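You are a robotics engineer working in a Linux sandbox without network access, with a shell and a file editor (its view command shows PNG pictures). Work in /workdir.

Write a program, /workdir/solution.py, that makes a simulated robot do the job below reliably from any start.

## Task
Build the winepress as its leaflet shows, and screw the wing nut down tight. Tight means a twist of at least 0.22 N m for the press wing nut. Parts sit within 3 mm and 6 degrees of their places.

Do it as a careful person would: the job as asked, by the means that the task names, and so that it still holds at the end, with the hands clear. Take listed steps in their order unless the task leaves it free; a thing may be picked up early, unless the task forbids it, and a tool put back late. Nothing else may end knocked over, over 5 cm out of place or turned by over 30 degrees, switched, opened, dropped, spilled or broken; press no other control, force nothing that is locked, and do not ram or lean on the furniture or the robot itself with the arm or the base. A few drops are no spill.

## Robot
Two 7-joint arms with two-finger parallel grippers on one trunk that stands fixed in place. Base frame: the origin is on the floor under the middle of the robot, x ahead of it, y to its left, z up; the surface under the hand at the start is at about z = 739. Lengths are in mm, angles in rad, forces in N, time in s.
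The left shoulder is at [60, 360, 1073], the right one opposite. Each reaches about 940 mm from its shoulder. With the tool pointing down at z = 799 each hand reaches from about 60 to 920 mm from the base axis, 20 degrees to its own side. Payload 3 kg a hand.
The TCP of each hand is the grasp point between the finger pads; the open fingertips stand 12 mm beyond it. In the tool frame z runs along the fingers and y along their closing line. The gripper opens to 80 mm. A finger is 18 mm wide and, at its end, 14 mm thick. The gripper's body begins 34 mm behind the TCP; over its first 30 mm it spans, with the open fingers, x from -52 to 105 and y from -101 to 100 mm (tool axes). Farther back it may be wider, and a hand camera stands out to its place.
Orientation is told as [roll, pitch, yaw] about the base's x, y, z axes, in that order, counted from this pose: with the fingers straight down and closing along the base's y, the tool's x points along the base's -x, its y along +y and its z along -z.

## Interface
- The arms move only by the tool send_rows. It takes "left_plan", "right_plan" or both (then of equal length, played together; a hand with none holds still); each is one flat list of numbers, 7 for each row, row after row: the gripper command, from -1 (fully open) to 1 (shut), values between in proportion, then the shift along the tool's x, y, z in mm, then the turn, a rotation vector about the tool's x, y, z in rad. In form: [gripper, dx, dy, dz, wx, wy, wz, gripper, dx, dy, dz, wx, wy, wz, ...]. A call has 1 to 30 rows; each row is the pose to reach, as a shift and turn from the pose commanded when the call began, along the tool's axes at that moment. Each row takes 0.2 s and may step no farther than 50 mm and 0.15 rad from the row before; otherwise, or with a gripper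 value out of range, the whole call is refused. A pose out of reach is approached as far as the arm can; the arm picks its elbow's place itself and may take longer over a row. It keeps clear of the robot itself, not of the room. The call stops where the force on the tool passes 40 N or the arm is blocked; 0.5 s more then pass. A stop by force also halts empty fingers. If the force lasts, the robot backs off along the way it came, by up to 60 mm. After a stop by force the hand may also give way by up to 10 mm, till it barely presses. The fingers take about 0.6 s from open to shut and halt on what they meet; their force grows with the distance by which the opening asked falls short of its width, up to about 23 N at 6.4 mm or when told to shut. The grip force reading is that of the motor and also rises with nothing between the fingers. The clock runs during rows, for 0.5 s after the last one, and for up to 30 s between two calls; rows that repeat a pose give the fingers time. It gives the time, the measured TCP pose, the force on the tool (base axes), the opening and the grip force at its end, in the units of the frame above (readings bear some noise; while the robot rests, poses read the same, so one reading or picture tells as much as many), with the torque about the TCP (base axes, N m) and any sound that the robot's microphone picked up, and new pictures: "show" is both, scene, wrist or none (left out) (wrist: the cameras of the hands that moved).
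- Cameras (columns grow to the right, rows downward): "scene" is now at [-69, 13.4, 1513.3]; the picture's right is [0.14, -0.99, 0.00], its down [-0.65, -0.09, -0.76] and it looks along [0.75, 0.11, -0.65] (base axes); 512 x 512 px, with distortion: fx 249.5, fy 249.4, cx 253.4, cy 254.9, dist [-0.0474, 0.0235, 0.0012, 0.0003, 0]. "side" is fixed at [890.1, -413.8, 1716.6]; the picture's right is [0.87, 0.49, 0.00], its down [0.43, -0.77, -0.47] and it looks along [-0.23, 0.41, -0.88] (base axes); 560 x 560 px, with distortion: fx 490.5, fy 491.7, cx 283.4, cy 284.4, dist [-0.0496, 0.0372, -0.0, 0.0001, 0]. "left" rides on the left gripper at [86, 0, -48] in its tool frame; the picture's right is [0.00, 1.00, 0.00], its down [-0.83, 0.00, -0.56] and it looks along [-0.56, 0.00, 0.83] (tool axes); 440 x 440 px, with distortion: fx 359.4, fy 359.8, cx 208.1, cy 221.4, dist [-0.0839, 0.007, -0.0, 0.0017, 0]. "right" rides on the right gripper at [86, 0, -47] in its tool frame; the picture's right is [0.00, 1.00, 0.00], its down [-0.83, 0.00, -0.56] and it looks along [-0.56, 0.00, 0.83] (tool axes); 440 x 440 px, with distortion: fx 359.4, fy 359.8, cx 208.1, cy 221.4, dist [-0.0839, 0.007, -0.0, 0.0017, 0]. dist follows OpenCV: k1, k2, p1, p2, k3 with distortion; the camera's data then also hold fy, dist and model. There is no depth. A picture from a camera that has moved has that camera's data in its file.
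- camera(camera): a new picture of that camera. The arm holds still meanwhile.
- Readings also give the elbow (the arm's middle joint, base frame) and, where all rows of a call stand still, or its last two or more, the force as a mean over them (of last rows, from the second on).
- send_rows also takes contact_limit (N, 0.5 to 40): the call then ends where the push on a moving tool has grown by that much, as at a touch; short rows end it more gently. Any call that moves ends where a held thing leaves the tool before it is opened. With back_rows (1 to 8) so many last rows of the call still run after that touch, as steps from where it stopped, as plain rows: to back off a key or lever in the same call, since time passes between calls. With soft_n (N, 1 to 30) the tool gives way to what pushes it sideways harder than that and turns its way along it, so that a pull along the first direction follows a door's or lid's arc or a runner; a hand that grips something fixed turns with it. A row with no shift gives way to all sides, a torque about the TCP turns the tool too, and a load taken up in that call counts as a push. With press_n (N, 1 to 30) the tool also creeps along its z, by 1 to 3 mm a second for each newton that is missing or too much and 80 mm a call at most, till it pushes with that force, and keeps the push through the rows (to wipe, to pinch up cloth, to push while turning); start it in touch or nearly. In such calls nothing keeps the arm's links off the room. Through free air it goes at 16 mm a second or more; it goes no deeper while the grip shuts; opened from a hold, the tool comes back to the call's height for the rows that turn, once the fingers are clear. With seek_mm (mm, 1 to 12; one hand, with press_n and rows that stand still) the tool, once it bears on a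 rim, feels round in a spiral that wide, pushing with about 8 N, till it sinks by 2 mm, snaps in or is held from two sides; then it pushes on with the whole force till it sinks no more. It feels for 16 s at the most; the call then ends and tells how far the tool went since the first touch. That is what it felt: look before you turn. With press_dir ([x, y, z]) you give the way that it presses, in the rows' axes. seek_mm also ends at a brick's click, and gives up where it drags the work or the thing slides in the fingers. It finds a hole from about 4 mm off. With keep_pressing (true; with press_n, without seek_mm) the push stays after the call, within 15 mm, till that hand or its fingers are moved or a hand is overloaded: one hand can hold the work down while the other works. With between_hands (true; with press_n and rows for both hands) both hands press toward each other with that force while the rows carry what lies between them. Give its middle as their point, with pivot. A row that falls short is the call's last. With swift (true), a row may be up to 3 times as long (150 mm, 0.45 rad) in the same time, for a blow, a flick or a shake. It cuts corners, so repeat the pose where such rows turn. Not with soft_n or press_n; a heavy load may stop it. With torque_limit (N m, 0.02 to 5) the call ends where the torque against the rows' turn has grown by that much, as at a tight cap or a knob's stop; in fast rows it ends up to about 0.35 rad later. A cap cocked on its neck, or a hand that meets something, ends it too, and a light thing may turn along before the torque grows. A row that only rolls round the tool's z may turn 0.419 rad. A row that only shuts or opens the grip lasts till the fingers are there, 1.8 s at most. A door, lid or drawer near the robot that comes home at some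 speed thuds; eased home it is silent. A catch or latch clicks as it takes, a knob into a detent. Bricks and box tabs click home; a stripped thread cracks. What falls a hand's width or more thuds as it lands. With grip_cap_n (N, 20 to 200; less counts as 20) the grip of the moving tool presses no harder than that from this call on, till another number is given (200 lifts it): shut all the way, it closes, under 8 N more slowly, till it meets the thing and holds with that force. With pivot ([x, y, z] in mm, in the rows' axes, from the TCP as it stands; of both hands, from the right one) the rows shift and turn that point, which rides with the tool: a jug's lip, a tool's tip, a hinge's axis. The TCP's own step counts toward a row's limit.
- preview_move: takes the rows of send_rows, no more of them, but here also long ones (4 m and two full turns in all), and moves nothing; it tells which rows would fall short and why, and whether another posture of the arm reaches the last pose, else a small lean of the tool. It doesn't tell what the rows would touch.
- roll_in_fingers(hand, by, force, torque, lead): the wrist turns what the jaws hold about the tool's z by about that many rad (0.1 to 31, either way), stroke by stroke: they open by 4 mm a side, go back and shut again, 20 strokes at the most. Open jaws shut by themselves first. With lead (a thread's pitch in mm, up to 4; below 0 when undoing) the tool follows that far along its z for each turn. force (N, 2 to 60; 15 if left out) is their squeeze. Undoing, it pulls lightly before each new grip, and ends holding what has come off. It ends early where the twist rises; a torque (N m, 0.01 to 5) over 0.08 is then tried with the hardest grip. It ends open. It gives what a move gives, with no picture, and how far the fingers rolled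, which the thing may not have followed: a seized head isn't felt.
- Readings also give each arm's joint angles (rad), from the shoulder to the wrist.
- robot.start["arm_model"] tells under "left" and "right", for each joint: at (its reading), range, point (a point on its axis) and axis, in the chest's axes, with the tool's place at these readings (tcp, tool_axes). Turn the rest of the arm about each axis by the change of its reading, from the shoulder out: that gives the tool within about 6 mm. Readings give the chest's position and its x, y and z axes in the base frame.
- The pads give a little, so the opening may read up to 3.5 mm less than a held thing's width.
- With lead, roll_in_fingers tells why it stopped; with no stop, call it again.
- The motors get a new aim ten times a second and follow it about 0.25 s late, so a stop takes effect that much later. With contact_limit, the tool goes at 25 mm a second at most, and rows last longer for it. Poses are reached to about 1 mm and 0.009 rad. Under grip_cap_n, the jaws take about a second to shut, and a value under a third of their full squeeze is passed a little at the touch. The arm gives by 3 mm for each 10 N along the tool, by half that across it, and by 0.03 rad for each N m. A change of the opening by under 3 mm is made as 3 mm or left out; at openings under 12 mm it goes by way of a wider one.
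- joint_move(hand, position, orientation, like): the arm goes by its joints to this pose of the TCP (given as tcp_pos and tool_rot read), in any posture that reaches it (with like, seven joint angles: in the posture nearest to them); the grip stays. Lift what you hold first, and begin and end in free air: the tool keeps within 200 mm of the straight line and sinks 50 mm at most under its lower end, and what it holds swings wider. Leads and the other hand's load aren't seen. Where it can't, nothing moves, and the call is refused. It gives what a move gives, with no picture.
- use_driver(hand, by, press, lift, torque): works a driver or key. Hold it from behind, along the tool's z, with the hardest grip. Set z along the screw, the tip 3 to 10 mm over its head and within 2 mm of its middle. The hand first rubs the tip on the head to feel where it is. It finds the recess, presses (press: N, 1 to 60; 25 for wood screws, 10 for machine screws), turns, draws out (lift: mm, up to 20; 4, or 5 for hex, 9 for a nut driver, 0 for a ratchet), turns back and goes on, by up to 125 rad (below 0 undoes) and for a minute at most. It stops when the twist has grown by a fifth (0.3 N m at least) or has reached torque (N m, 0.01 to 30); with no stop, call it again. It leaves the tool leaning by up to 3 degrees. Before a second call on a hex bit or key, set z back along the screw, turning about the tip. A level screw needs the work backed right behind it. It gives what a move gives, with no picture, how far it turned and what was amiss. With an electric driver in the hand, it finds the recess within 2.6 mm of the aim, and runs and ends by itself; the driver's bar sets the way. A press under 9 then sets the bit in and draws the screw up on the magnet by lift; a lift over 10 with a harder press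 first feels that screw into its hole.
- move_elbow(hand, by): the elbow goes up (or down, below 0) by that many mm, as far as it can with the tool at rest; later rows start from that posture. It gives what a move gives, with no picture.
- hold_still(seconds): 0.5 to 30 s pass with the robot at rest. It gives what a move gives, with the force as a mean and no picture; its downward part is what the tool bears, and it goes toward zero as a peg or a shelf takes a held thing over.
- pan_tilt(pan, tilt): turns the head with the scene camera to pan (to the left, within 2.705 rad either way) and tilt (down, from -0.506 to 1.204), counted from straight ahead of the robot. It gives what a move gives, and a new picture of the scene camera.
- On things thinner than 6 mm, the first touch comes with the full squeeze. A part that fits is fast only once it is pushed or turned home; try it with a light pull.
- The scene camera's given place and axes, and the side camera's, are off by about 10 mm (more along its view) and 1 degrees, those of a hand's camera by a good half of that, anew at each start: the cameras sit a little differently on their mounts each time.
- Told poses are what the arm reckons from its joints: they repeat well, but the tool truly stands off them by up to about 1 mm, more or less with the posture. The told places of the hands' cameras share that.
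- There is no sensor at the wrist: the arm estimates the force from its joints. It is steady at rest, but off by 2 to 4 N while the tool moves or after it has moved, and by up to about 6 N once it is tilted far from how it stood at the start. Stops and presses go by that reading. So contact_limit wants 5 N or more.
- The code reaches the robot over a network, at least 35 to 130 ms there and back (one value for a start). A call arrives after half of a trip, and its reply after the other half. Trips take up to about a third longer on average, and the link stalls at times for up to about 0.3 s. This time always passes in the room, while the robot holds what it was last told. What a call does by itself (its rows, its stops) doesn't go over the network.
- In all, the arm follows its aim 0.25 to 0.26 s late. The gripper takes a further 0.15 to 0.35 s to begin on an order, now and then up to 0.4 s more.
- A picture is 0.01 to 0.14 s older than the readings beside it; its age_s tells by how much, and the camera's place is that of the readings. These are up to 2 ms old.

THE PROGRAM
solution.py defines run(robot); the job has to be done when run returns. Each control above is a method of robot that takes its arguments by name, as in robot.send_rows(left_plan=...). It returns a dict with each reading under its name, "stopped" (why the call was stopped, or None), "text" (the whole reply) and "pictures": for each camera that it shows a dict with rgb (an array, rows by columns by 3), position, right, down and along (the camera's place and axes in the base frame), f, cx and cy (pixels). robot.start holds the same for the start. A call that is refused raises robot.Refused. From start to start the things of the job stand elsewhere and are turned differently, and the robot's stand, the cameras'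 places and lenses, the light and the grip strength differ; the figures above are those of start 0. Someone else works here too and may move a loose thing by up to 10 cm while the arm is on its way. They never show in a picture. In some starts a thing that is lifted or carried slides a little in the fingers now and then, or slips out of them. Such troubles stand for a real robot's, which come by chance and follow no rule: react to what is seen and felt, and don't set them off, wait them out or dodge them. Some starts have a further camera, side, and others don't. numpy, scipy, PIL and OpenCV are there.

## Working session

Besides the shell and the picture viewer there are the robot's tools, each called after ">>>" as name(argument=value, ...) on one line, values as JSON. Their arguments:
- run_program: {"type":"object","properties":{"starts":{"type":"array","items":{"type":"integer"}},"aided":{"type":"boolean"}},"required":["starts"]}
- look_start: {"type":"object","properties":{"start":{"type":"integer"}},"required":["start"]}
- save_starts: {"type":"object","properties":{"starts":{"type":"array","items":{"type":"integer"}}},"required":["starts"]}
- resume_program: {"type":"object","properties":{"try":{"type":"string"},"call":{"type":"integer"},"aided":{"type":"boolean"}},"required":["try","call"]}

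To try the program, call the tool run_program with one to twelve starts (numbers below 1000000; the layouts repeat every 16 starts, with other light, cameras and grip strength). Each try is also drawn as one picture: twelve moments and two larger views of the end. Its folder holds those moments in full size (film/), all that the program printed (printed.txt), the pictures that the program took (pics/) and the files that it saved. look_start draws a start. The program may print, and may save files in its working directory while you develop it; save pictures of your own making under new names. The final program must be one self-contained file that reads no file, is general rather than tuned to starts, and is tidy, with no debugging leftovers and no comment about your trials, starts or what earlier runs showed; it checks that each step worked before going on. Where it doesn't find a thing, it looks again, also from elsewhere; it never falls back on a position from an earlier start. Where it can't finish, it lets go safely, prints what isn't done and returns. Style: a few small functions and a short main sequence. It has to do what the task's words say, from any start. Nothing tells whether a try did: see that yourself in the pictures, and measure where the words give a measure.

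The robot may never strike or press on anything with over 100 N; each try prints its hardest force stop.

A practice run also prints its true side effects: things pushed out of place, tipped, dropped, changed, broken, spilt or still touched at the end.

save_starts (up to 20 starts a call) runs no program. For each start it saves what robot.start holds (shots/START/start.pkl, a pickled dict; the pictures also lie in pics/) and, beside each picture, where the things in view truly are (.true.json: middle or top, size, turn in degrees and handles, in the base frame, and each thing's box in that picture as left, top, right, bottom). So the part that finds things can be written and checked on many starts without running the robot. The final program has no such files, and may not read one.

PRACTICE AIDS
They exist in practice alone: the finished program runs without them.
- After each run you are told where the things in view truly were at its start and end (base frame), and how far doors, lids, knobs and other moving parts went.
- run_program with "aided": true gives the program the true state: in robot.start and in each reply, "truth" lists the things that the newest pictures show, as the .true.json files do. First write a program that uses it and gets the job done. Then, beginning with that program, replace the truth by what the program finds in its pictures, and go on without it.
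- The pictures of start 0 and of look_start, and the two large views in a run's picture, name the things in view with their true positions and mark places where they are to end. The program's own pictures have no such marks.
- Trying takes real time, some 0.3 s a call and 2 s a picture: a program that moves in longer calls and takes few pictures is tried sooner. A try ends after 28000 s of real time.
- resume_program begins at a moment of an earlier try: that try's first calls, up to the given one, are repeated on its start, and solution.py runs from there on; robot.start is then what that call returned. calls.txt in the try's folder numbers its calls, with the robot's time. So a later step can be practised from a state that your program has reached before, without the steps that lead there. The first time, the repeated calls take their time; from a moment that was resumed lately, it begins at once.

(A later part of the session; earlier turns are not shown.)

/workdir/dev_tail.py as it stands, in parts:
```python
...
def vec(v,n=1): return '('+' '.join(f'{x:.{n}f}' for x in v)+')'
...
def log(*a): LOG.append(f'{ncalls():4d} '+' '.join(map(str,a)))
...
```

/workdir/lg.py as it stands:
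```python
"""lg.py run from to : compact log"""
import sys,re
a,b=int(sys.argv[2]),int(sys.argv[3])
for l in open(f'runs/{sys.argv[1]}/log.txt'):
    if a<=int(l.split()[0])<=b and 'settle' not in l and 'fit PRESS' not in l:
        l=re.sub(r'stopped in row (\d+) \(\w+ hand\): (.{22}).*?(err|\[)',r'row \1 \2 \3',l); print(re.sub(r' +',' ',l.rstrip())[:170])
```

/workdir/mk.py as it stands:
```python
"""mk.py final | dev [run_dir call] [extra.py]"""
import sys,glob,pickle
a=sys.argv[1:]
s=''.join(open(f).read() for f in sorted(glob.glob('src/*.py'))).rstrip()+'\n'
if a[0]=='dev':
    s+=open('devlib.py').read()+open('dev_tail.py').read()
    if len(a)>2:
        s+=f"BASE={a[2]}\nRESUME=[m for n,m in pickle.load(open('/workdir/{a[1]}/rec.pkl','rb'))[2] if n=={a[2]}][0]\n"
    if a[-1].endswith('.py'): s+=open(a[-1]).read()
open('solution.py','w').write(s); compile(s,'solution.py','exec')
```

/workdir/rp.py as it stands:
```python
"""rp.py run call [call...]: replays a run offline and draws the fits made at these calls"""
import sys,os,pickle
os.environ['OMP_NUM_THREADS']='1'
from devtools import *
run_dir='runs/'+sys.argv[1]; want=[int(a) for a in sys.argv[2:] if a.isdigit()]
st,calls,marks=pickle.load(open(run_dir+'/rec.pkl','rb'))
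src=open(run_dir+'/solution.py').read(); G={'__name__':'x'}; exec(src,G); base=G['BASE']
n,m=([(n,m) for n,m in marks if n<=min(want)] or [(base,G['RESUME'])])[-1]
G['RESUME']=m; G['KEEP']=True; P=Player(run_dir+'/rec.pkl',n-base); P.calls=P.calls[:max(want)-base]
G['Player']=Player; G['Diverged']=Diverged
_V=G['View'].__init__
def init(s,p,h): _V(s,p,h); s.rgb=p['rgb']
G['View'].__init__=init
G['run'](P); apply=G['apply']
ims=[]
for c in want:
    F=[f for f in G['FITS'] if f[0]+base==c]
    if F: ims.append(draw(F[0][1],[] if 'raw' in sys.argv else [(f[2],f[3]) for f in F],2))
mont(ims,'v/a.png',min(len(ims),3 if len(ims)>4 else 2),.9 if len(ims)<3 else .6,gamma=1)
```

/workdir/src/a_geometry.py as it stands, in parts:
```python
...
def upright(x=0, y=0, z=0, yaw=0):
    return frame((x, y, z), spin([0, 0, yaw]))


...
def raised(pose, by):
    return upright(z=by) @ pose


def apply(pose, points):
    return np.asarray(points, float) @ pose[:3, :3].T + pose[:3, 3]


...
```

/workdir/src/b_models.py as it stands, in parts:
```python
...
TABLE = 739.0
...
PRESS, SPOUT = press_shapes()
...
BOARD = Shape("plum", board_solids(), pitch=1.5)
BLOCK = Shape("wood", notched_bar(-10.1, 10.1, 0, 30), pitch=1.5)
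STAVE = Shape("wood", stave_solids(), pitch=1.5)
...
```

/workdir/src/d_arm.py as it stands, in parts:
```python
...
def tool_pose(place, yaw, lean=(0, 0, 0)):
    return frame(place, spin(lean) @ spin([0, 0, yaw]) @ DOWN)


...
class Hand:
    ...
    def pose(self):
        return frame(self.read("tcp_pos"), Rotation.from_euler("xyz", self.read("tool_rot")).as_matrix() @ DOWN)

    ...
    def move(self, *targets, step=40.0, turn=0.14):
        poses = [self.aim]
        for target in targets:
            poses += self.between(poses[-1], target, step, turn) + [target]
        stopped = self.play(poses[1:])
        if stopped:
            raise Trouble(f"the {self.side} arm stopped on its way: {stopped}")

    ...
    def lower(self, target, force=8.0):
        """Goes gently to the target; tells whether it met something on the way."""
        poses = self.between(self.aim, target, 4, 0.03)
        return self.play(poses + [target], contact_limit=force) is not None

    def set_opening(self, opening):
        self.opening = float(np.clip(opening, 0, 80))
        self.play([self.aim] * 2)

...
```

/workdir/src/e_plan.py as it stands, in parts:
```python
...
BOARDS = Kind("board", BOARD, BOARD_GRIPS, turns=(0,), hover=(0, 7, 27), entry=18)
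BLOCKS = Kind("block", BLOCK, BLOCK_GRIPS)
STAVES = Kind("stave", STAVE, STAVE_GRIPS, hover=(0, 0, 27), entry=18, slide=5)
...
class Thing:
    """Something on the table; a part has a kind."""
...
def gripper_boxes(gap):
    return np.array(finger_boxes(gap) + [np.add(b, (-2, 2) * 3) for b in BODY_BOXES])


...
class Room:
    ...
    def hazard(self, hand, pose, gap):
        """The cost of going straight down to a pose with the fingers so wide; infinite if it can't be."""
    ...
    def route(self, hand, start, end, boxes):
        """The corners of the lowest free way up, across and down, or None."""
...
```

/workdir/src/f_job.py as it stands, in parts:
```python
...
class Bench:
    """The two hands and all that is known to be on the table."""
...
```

```bash
cd /workdir && python rp.py 018_start21 456 471 477 488 && cp v/a.png v/b.png && python rp.py 018_start20 327 330 && python - <<'E'
import cv2,numpy as np,pickle
a=cv2.imread('/workdir/v/b.png'); b=cv2.imread('/workdir/v/a.png'); b=cv2.resize(b,(a.shape[1],a.shape[1]*b.shape[0]//b.shape[1]))
im=np.vstack([a,b]); n=im.shape[0]//3; cv2.imwrite('/workdir/v/a.png',np.vstack([np.hstack([im[:n,:n],im[:n,n:],im[n:2*n,:n]]),np.hstack([im[n:2*n,n:],im[2*n:3*n,:n],im[2*n:3*n,n:]])]))
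C=pickle.load(open('/workdir/runs/018_start21/rec.pkl','rb'))[1]
for i in (465,466,469,470,476,482,483):
    n,kw,r=C[i-1]; print(i,r['left_tcp_pos'],r['left_tool_rot'],r['left_finger_gap'],[(t['centre'],t['tilt'],t['foot_top_z']) for t in r['truth'] if 'stave' in t['name'] and abs(t['centre'][0]-r['left_tcp_pos'][0])<20 and abs(t['centre'][1]-r['left_tcp_pos'][1])<30])
E
```

```text
465 [823.9, 276.0, 842.3] [0.0, 0.147, 1.414] 9.2 [([824.0, 275.0, 798.0], 0, [749.0, 847.0])]
466 [823.7, 275.5, 862.4] [0.0, 0.147, 1.414] 9.2 [([823.0, 275.0, 818.0], 0, [769.0, 867.0])]
469 [698.4, 166.9, 914.8] [-0.002, 0.15, 0.311] 9.2 [([698.0, 167.0, 870.0], 0, [821.0, 920.0])]
470 [698.5, 166.9, 915.1] [-0.002, 0.148, 0.311] 9.2 [([698.0, 167.0, 871.0], 0, [822.0, 920.0])]
476 [702.8, 167.5, 912.3] [-0.005, 0.138, 0.311] 9.2 [([702.0, 167.0, 868.0], 1, [819.0, 917.0])]
482 [703.8, 166.6, 906.0] [-0.004, 0.143, 0.31] 9.2 [([703.0, 167.0, 862.0], 0, [813.0, 911.0])]
483 [703.7, 166.8, 905.3] [-0.005, 0.141, 0.307] 9.2 [([703.0, 167.0, 862.0], 1, [813.0, 911.0])]
```

View /workdir/v/a.png

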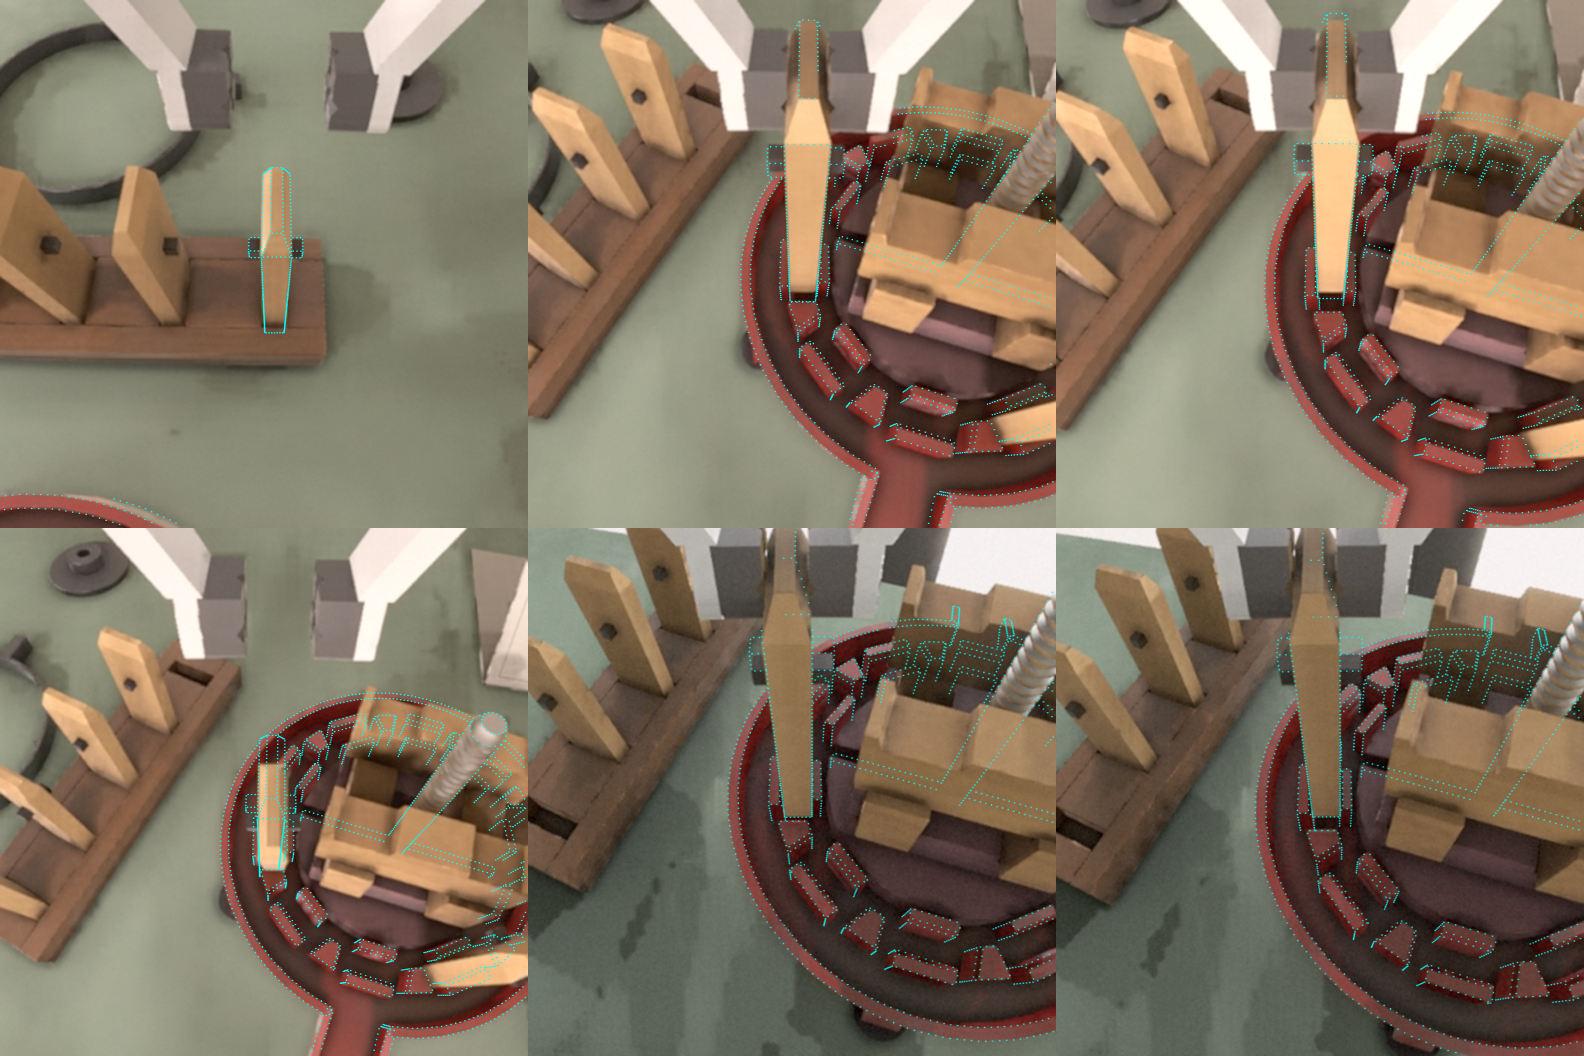

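```bash
cd /workdir
cat > x2.py <<'E'
def _run(robot):
    b=Bench(robot); tr=robot.start['truth']; b.press=Thing(PRESS,upright(720,100,TABLE)); b.things=[b.press]
    for h in b.hands: h.move(tool_pose((430,470*h.sign,1060),0))
    for t in tr:
        T=upright(*t['centre'][:2],TABLE,np.radians(t['yaw']))
        if 'stave' in t['name']: b.things.append(Thing(STAVE,raised(T,10),STAVES))
        if 'board' in t['name']: b.things.append(Thing(BOARD,T@upright(0,-29.5),BOARDS))
        if 'block' in t['name']: b.things.append(Thing(BLOCK,T,BLOCKS))
    parts=[t for t in b.things[1:]]; n=0
    def near(h,p):
        c=apply(p.pose,p.shape.bounds.mean(0)); t=min(h.reading['truth'],key=lambda t:norm(t['centre']-c)); return t
    for p in parts*2:
        if p not in b.things or n>=22: continue
        room=b.room(p); h=b.hands[int(p.pose[1,3]<100)]
        gs=[g for g in p.kind.grips if not g.rough and (p.kind is not STAVES or (g.width==10)==(n%2==0))]
        c,g=min(((g.cost+room.hazard(h,p.pose@g.pose,g.width+g.play),g) for g in gs),key=lambda o:o[0])
        if c>3: continue
        n+=1; T=p.pose@g.pose
        try:
            h.opening=g.width+g.play; h.move(*room.route(h,h.aim,T,gripper_boxes(g.width+g.play)),step=45); h.set_opening(0)
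            t0=near(h,p); p0=apply(inv(h.pose),t0['centre']); a=h.reading['t']; g0=h.gap
            U=raised(T,130); h.move(U,step=20); h.move(upright(-60,-100*h.sign)@U,U,step=25)
            p.pose=raised(p.pose,130); t=near(h,p); p.pose=raised(p.pose,-130); d=apply(inv(h.pose),t['centre'])-p0
            if norm(d)>2 or t['tilt']>1: log('SLIDE',n,p.kind.name,g.width,f'tilt {np.arcsin(g.pose[2,0]):.2f}',vec(d),'tilt',t['tilt'],'yaw',t['yaw']-t0['yaw'],g0,h.gap)
            h.move(raised(T,25),step=40); h.lower(T); h.set_opening(g.width+6); h.move(raised(h.aim,60),step=25)
            t=near(h,p)
            if norm(np.subtract(t['centre'],t0['centre']))>3: b.things.remove(p)
        except Slipped:
            log('SLIP',n,p.kind.name,g.width,'after',round(h.reading['t']-a,1),'up',round(h.pose[2,3]-T[2,3]),t0['centre'],'->',[(t['centre'],t['tilt']) for t in h.reading['truth'] if t['name']==t0['name'] and not any(norm(t['centre']-apply(q.pose,q.shape.bounds.mean(0)))<4 for q in parts)])
            b.things.remove(p); h.opening=40; h.move(raised(h.aim,30))
        except Trouble as e: log('TROUBLE',str(e)[:60]); break
    log('holds',n)
E
python mk.py dev x2.py
```

```text
(no output)
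```

>>> run_program(starts=[19,20,23,24,25,26,27,28], aided=true)

```text
start 19: the program ran to its end; ended at 10 s after 3 calls; force stops 0; side effects: gp stave is still touched; picture: runs/019_start19/film.png
truly, at the start (base frame, mm): press stave middle [655.0, 284.0, 798.0], turned 1.0 degrees; press stave middle [705.0, 285.0, 798.0], turned 1.0 degrees; press stave middle [755.0, 286.0, 798.0], turned 1.0 degrees; press stave middle [805.0, 287.0, 798.0], turned 1.0 degrees; press stave middle [855.0, 288.0, 798.0], turned 1.0 degrees; press stave middle [608.0, -103.0, 798.0], turned 1.0 degrees; press stave middle [658.0, -102.0, 798.0], turned 1.0 degrees; press stave middle [708.0, -101.0, 798.0], turned 1.0 degrees; press stave middle [758.0, -101.0, 798.0], turned 1.0 degrees; press stave middle [808.0, -100.0, 798.0], turned 1.0 degrees; press hoop middle [660.0, 479.0, 747.0], turned -6.0 degrees; half moon board middle [571.0, -254.0, 756.0], turned -77.0 degrees; half moon board middle [674.0, -238.0, 756.0], turned -92.0 degrees; notched press block middle [825.0, -166.0, 754.0], turned 7.0 degrees; notched press block middle [804.0, -225.0, 754.0], turned -7.0 degrees; notched press block middle [783.0, -274.0, 754.0], turned -12.0 degrees
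truly, at the end (base frame, mm): press stave middle [668.0, 279.0, 798.0], turned 2.0 degrees; press stave middle [705.0, 285.0, 798.0], turned 1.0 degrees; press stave middle [755.0, 286.0, 798.0], turned 1.0 degrees; press stave middle [805.0, 287.0, 798.0], turned 1.0 degrees; press stave middle [855.0, 288.0, 798.0], turned 1.0 degrees; press stave middle [608.0, -103.0, 798.0], turned 1.0 degrees; press stave middle [658.0, -102.0, 798.0], turned 1.0 degrees; press stave middle [708.0, -101.0, 798.0], turned 1.0 degrees; press stave middle [758.0, -101.0, 798.0], turned 1.0 degrees; press stave middle [808.0, -100.0, 798.0], turned 1.0 degrees; press hoop middle [660.0, 479.0, 747.0], turned -6.0 degrees; half moon board middle [571.0, -254.0, 756.0], turned -77.0 degrees; half moon board middle [674.0, -238.0, 756.0], turned -92.0 degrees; notched press block middle [825.0, -166.0, 754.0], turned 7.0 degrees; notched press block middle [804.0, -225.0, 754.0], turned -7.0 degrees; notched press block middle [783.0, -274.0, 754.0], turned -12.0 degrees

start 20: the program ran to its end; ended at 9 s after 3 calls; force stops 0; side effects: gp stave is still touched; picture: runs/019_start20/film.png
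truly, at the start (base frame, mm): press stave middle [563.0, 287.0, 798.0], turned 1.0 degrees; press stave middle [613.0, 288.0, 798.0], turned 1.0 degrees; press stave middle [663.0, 289.0, 798.0], turned 1.0 degrees; press stave middle [713.0, 290.0, 798.0], turned 1.0 degrees; press stave middle [762.0, 291.0, 798.0], turned 1.0 degrees; press stave middle [580.0, -77.0, 798.0], turned -6.0 degrees; press stave middle [630.0, -81.0, 798.0], turned -6.0 degrees; press stave middle [680.0, -86.0, 798.0], turned -6.0 degrees; press stave middle [729.0, -91.0, 798.0], turned -6.0 degrees; press stave middle [779.0, -96.0, 798.0], turned -6.0 degrees; press hoop middle [699.0, 491.0, 747.0], turned -10.0 degrees; half moon board middle [602.0, -229.0, 756.0], turned -77.0 degrees; half moon board middle [691.0, -243.0, 756.0], turned -85.0 degrees; notched press block middle [821.0, -165.0, 754.0], turned -10.0 degrees; notched press block middle [828.0, -220.0, 754.0], turned 1.0 degrees; notched press block middle [827.0, -282.0, 754.0], turned 5.0 degrees
truly, at the end (base frame, mm): press stave middle [572.0, 281.0, 798.0], turned 2.0 degrees; press stave middle [612.0, 288.0, 798.0], turned 1.0 degrees; press stave middle [662.0, 289.0, 798.0], turned 1.0 degrees; press stave middle [712.0, 290.0, 798.0], turned 1.0 degrees; press stave middle [762.0, 291.0, 798.0], turned 1.0 degrees; press stave middle [580.0, -77.0, 798.0], turned -6.0 degrees; press stave middle [630.0, -81.0, 798.0], turned -6.0 degrees; press stave middle [680.0, -86.0, 798.0], turned -6.0 degrees; press stave middle [729.0, -91.0, 798.0], turned -6.0 degrees; press stave middle [779.0, -96.0, 798.0], turned -6.0 degrees; press hoop middle [699.0, 491.0, 747.0], turned -10.0 degrees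; half moon board middle [602.0, -229.0, 756.0], turned -77.0 degrees; half moon board middle [691.0, -243.0, 756.0], turned -85.0 degrees; notched press block middle [821.0, -165.0, 754.0], turned -10.0 degrees; notched press block middle [828.0, -220.0, 754.0], turned 1.0 degrees; notched press block middle [827.0, -282.0, 754.0], turned 5.0 degrees

start 23: the program ran to its end; ended at 9 s after 3 calls; force stops 0; side effects: gp stave is still touched; picture: runs/019_start23/film.png
truly, at the start (base frame, mm): press stave middle [669.0, 298.0, 798.0], turned 3.0 degrees; press stave middle [718.0, 301.0, 798.0], turned 3.0 degrees; press stave middle [768.0, 304.0, 798.0], turned 3.0 degrees; press stave middle [818.0, 307.0, 798.0], turned 3.0 degrees; press stave middle [868.0, 310.0, 798.0], turned 3.0 degrees; press stave middle [658.0, -77.0, 798.0], turned 8.0 degrees; press stave middle [707.0, -70.0, 798.0], turned 8.0 degrees; press stave middle [757.0, -63.0, 798.0], turned 8.0 degrees; press stave middle [806.0, -56.0, 798.0], turned 8.0 degrees; press stave middle [856.0, -49.0, 798.0], turned 8.0 degrees; press hoop middle [662.0, 488.0, 747.0], turned -11.0 degrees; half moon board middle [571.0, -177.0, 756.0], turned -99.0 degrees; half moon board middle [680.0, -214.0, 756.0], turned -94.0 degrees; notched press block middle [821.0, -156.0, 754.0], turned -12.0 degrees; notched press block middle [833.0, -220.0, 754.0], turned 21.0 degrees; notched press block middle [781.0, -274.0, 754.0], turned 1.0 degrees
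truly, at the end (base frame, mm): press stave middle [682.0, 294.0, 798.0], turned 4.0 degrees; press stave middle [718.0, 301.0, 798.0], turned 3.0 degrees; press stave middle [768.0, 304.0, 798.0], turned 3.0 degrees; press stave middle [818.0, 307.0, 798.0], turned 3.0 degrees; press stave middle [868.0, 310.0, 798.0], turned 3.0 degrees; press stave middle [658.0, -77.0, 798.0], turned 8.0 degrees; press stave middle [707.0, -70.0, 798.0], turned 8.0 degrees; press stave middle [757.0, -63.0, 798.0], turned 8.0 degrees; press stave middle [806.0, -56.0, 798.0], turned 8.0 degrees; press stave middle [856.0, -49.0, 798.0], turned 8.0 degrees; press hoop middle [662.0, 488.0, 747.0], turned -11.0 degrees; half moon board middle [571.0, -177.0, 756.0], turned -99.0 degrees; half moon board middle [680.0, -214.0, 756.0], turned -94.0 degrees; notched press block middle [821.0, -156.0, 754.0], turned -12.0 degrees; notched press block middle [833.0, -220.0, 754.0], turned 21.0 degrees; notched press block middle [781.0, -274.0, 754.0], turned 1.0 degrees

start 24: the program ran to its end; ended at 9 s after 3 calls; force stops 1, the hardest at 47 N; side effects: gp stave is still touched; picture: runs/019_start24/film.png
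truly, at the start (base frame, mm): press stave middle [598.0, 303.0, 798.0], turned -10.0 degrees; press stave middle [647.0, 295.0, 798.0], turned -10.0 degrees; press stave middle [697.0, 286.0, 798.0], turned -10.0 degrees; press stave middle [746.0, 278.0, 798.0], turned -10.0 degrees; press stave middle [795.0, 269.0, 798.0], turned -10.0 degrees; press stave middle [653.0, -106.0, 798.0], turned 15.0 degrees; press stave middle [701.0, -93.0, 798.0], turned 15.0 degrees; press stave middle [749.0, -80.0, 798.0], turned 15.0 degrees; press stave middle [798.0, -67.0, 798.0], turned 15.0 degrees; press stave middle [846.0, -54.0, 798.0], turned 15.0 degrees; press hoop middle [672.0, 461.0, 747.0], turned 14.0 degrees; half moon board middle [567.0, -137.0, 756.0], turned -96.0 degrees; half moon board middle [685.0, -215.0, 756.0], turned -90.0 degrees; notched press block middle [839.0, -183.0, 754.0], turned -3.0 degrees; notched press block middle [802.0, -232.0, 754.0], turned 3.0 degrees; notched press block middle [817.0, -274.0, 754.0], turned -6.0 degrees
truly, at the end (base frame, mm): press stave middle [599.0, 303.0, 798.0], turned -9.0 degrees; press stave middle [647.0, 295.0, 798.0], turned -10.0 degrees; press stave middle [697.0, 286.0, 798.0], turned -10.0 degrees; press stave middle [746.0, 278.0, 798.0], turned -10.0 degrees; press stave middle [795.0, 269.0, 798.0], turned -10.0 degrees; press stave middle [653.0, -106.0, 798.0], turned 15.0 degrees; press stave middle [701.0, -93.0, 798.0], turned 15.0 degrees; press stave middle [749.0, -80.0, 798.0], turned 15.0 degrees; press stave middle [798.0, -67.0, 798.0], turned 15.0 degrees; press stave middle [846.0, -54.0, 798.0], turned 15.0 degrees; press hoop middle [672.0, 461.0, 747.0], turned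 14.0 degrees; half moon board middle [567.0, -137.0, 756.0], turned -96.0 degrees; half moon board middle [685.0, -215.0, 756.0], turned -90.0 degrees; notched press block middle [839.0, -183.0, 754.0], turned -3.0 degrees; notched press block middle [802.0, -232.0, 754.0], turned 3.0 degrees; notched press block middle [817.0, -274.0, 754.0], turned -6.0 degrees

start 25: the program ran to its end; ended at 8 s after 3 calls; force stops 1, the hardest at 43 N; side effects: gp stave is still touched; picture: runs/019_start25/film.png
truly, at the start (base frame, mm): press stave middle [599.0, 305.0, 798.0], turned -13.0 degrees; press stave middle [648.0, 294.0, 798.0], turned -13.0 degrees; press stave middle [697.0, 283.0, 798.0], turned -13.0 degrees; press stave middle [746.0, 272.0, 798.0], turned -13.0 degrees; press stave middle [795.0, 261.0, 798.0], turned -13.0 degrees; press stave middle [628.0, -81.0, 798.0], turned -5.0 degrees; press stave middle [678.0, -85.0, 798.0], turned -5.0 degrees; press stave middle [728.0, -90.0, 798.0], turned -5.0 degrees; press stave middle [778.0, -94.0, 798.0], turned -5.0 degrees; press stave middle [828.0, -98.0, 798.0], turned -5.0 degrees; press hoop middle [645.0, 471.0, 747.0], turned 9.0 degrees; half moon board middle [583.0, -228.0, 756.0], turned -97.0 degrees; half moon board middle [682.0, -258.0, 756.0], turned -107.0 degrees; notched press block middle [746.0, -168.0, 754.0], turned 5.0 degrees; notched press block middle [838.0, -226.0, 754.0], turned -7.0 degrees; notched press block middle [804.0, -278.0, 754.0], turned 5.0 degrees
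truly, at the end (base frame, mm): press stave middle [601.0, 304.0, 798.0], turned -12.0 degrees; press stave middle [648.0, 294.0, 798.0], turned -13.0 degrees; press stave middle [697.0, 283.0, 798.0], turned -13.0 degrees; press stave middle [746.0, 272.0, 798.0], turned -13.0 degrees; press stave middle [795.0, 261.0, 798.0], turned -13.0 degrees; press stave middle [628.0, -81.0, 798.0], turned -5.0 degrees; press stave middle [678.0, -85.0, 798.0], turned -5.0 degrees; press stave middle [728.0, -90.0, 798.0], turned -5.0 degrees; press stave middle [778.0, -94.0, 798.0], turned -5.0 degrees; press stave middle [828.0, -98.0, 798.0], turned -5.0 degrees; press hoop middle [645.0, 471.0, 747.0], turned 9.0 degrees; half moon board middle [583.0, -228.0, 756.0], turned -97.0 degrees; half moon board middle [682.0, -258.0, 756.0], turned -107.0 degrees; notched press block middle [746.0, -168.0, 754.0], turned 5.0 degrees; notched press block middle [838.0, -226.0, 754.0], turned -7.0 degrees; notched press block middle [804.0, -278.0, 754.0], turned 5.0 degrees

start 26: the program ran to its end; ended at 9 s after 3 calls; force stops 0; side effects: gp stave is still touched; picture: runs/019_start26/film.png
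truly, at the start (base frame, mm): press stave middle [665.0, 296.0, 798.0], turned -10.0 degrees; press stave middle [715.0, 287.0, 798.0], turned -10.0 degrees; press stave middle [764.0, 278.0, 798.0], turned -10.0 degrees; press stave middle [813.0, 270.0, 798.0], turned -10.0 degrees; press stave middle [862.0, 261.0, 798.0], turned -10.0 degrees; press stave middle [623.0, -103.0, 798.0], turned 1.0 degrees; press stave middle [673.0, -102.0, 798.0], turned 1.0 degrees; press stave middle [723.0, -101.0, 798.0], turned 1.0 degrees; press stave middle [773.0, -100.0, 798.0], turned 1.0 degrees; press stave middle [823.0, -99.0, 798.0], turned 1.0 degrees; press hoop middle [687.0, 455.0, 747.0], turned 1.0 degrees; half moon board middle [598.0, -233.0, 756.0], turned -84.0 degrees; half moon board middle [691.0, -216.0, 756.0], turned -84.0 degrees; notched press block middle [816.0, -178.0, 754.0], turned -5.0 degrees; notched press block middle [790.0, -222.0, 754.0], turned 0.0 degrees; notched press block middle [830.0, -288.0, 754.0], turned 0.0 degrees
truly, at the end (base frame, mm): press stave middle [678.0, 291.0, 797.0], turned -10.0 degrees; press stave middle [715.0, 287.0, 798.0], turned -10.0 degrees; press stave middle [764.0, 278.0, 798.0], turned -10.0 degrees; press stave middle [813.0, 270.0, 798.0], turned -10.0 degrees; press stave middle [862.0, 261.0, 798.0], turned -10.0 degrees; press stave middle [623.0, -103.0, 798.0], turned 1.0 degrees; press stave middle [673.0, -102.0, 798.0], turned 1.0 degrees; press stave middle [723.0, -101.0, 798.0], turned 1.0 degrees; press stave middle [773.0, -100.0, 798.0], turned 1.0 degrees; press stave middle [823.0, -99.0, 798.0], turned 1.0 degrees; press hoop middle [687.0, 455.0, 747.0], turned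 1.0 degrees; half moon board middle [598.0, -233.0, 756.0], turned -84.0 degrees; half moon board middle [691.0, -216.0, 756.0], turned -84.0 degrees; notched press block middle [816.0, -178.0, 754.0], turned -5.0 degrees; notched press block middle [790.0, -222.0, 754.0], turned 0.0 degrees; notched press block middle [830.0, -288.0, 754.0], turned 0.0 degrees

start 27: the program ran to its end; ended at 10 s after 3 calls; force stops 0; side effects: gp stave is still touched; picture: runs/019_start27/film.png
truly, at the start (base frame, mm): press stave middle [610.0, 266.0, 798.0], turned -1.0 degrees; press stave middle [660.0, 265.0, 798.0], turned -1.0 degrees; press stave middle [710.0, 264.0, 798.0], turned -1.0 degrees; press stave middle [759.0, 263.0, 798.0], turned -1.0 degrees; press stave middle [809.0, 262.0, 798.0], turned -1.0 degrees; press stave middle [662.0, -59.0, 798.0], turned -9.0 degrees; press stave middle [711.0, -66.0, 798.0], turned -9.0 degrees; press stave middle [761.0, -74.0, 798.0], turned -9.0 degrees; press stave middle [810.0, -82.0, 798.0], turned -9.0 degrees; press stave middle [860.0, -89.0, 798.0], turned -9.0 degrees; press hoop middle [669.0, 474.0, 747.0], turned 9.0 degrees; half moon board middle [587.0, -242.0, 756.0], turned -82.0 degrees; half moon board middle [702.0, -227.0, 756.0], turned -86.0 degrees; notched press block middle [857.0, -177.0, 754.0], turned -7.0 degrees; notched press block middle [842.0, -236.0, 754.0], turned 4.0 degrees; notched press block middle [793.0, -285.0, 754.0], turned 0.0 degrees
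truly, at the end (base frame, mm): press stave middle [621.0, 259.0, 798.0], turned 0.0 degrees; press stave middle [659.0, 265.0, 798.0], turned -1.0 degrees; press stave middle [709.0, 264.0, 798.0], turned -1.0 degrees; press stave middle [759.0, 263.0, 798.0], turned -1.0 degrees; press stave middle [809.0, 262.0, 798.0], turned -1.0 degrees; press stave middle [662.0, -59.0, 798.0], turned -9.0 degrees; press stave middle [711.0, -66.0, 798.0], turned -9.0 degrees; press stave middle [761.0, -74.0, 798.0], turned -9.0 degrees; press stave middle [810.0, -82.0, 798.0], turned -9.0 degrees; press stave middle [860.0, -89.0, 798.0], turned -9.0 degrees; press hoop middle [669.0, 474.0, 747.0], turned 9.0 degrees; half moon board middle [587.0, -242.0, 756.0], turned -82.0 degrees; half moon board middle [702.0, -227.0, 756.0], turned -86.0 degrees; notched press block middle [857.0, -177.0, 754.0], turned -7.0 degrees; notched press block middle [842.0, -236.0, 754.0], turned 4.0 degrees; notched press block middle [793.0, -285.0, 754.0], turned 0.0 degrees

start 28: the program ran to its end; ended at 9 s after 3 calls; force stops 0; side effects: gp stave is still touched; picture: runs/019_start28/film.png
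truly, at the start (base frame, mm): press stave middle [655.0, 278.0, 798.0], turned 5.0 degrees; press stave middle [705.0, 282.0, 798.0], turned 5.0 degrees; press stave middle [755.0, 287.0, 798.0], turned 5.0 degrees; press stave middle [805.0, 292.0, 798.0], turned 5.0 degrees; press stave middle [855.0, 297.0, 798.0], turned 5.0 degrees; press stave middle [590.0, -106.0, 798.0], turned 0.0 degrees; press stave middle [640.0, -106.0, 798.0], turned 0.0 degrees; press stave middle [690.0, -107.0, 798.0], turned 0.0 degrees; press stave middle [740.0, -107.0, 798.0], turned 0.0 degrees; press stave middle [790.0, -107.0, 798.0], turned 0.0 degrees; press hoop middle [649.0, 484.0, 747.0], turned 8.0 degrees; half moon board middle [594.0, -257.0, 756.0], turned -76.0 degrees; half moon board middle [690.0, -227.0, 756.0], turned -79.0 degrees; notched press block middle [793.0, -167.0, 754.0], turned -1.0 degrees; notched press block middle [784.0, -233.0, 754.0], turned 3.0 degrees; notched press block middle [811.0, -289.0, 754.0], turned -2.0 degrees
truly, at the end (base frame, mm): press stave middle [669.0, 272.0, 798.0], turned 7.0 degrees; press stave middle [705.0, 282.0, 798.0], turned 6.0 degrees; press stave middle [755.0, 287.0, 798.0], turned 6.0 degrees; press stave middle [805.0, 292.0, 798.0], turned 6.0 degrees; press stave middle [854.0, 296.0, 798.0], turned 6.0 degrees; press stave middle [590.0, -106.0, 798.0], turned 0.0 degrees; press stave middle [640.0, -106.0, 798.0], turned 0.0 degrees; press stave middle [690.0, -107.0, 798.0], turned 0.0 degrees; press stave middle [740.0, -107.0, 798.0], turned 0.0 degrees; press stave middle [790.0, -107.0, 798.0], turned 0.0 degrees; press hoop middle [649.0, 484.0, 747.0], turned 8.0 degrees; half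 moon board middle [594.0, -257.0, 756.0], turned -76.0 degrees; half moon board middle [690.0, -227.0, 756.0], turned -79.0 degrees; notched press block middle [793.0, -167.0, 754.0], turned -1.0 degrees; notched press block middle [784.0, -233.0, 754.0], turned 3.0 degrees; notched press block middle [811.0, -289.0, 754.0], turned -2.0 degrees
```

```bash
cd /workdir; for d in runs/019_*; do echo $d; grep -v -e SLIPPED -e play $d/log.txt | cut -c1-170; done
```

```text
runs/019_start19
   3 TROUBLE the left arm stopped on its way: it fell short
   3 holds 1
runs/019_start20
   3 TROUBLE the left arm stopped on its way: it fell short
   3 holds 1
runs/019_start23
   3 TROUBLE the left arm stopped on its way: it fell short
   3 holds 1
runs/019_start24
   3 TROUBLE the left arm stopped on its way: stopped in row 13 (left han
   3 holds 1
runs/019_start25
   3 TROUBLE the left arm stopped on its way: stopped in row 13 (left han
   3 holds 1
runs/019_start26
   3 TROUBLE the left arm stopped on its way: it fell short
   3 holds 1
runs/019_start27
   3 TROUBLE the left arm stopped on its way: it fell short
   3 holds 1
runs/019_start28
   3 TROUBLE the left arm stopped on its way: it fell short
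   3 holds 1
```

```bash
cd /workdir && ls && wc -l src/*.py && cat mk.py
```

```text
L0.pkl
base_dev.py
cal0.npy
d3.py
dev_tail.py
devlib.py
devtools.py
dims.py
eng.py
geo.py
jf.py
jn.py
jp.py
lg.py
mk.py
mont.py
o1.txt
o2.txt
old
pics
plan16.sh
pp.pkl
q.py
rk.pkl
rp.py
runs
shots
sl.py
solution.py
src
start0
t1.py
t2.py
t3.py
t4.py
t5.py
t6.py
t7.py
t_collect.py
v
x1.py
x2.py
  155 src/a_geometry.py
   81 src/b_models.py
  220 src/c_vision.py
  135 src/d_arm.py
  196 src/e_plan.py
  389 src/f_job.py
 1176 total
"""mk.py final | dev [run_dir call] [extra.py]"""
import sys,glob,pickle
a=sys.argv[1:]
s=''.join(open(f).read() for f in sorted(glob.glob('src/*.py'))).rstrip()+'\n'
if a[0]=='dev':
    s+=open('devlib.py').read()+open('dev_tail.py').read()
    if len(a)>2:
        s+=f"BASE={a[2]}\nRESUME=[m for n,m in pickle.load(open('/workdir/{a[1]}/rec.pkl','rb'))[2] if n=={a[2]}][0]\n"
    if a[-1].endswith('.py'): s+=open(a[-1]).read()
open('solution.py','w').write(s); compile(s,'solution.py','exec')
```

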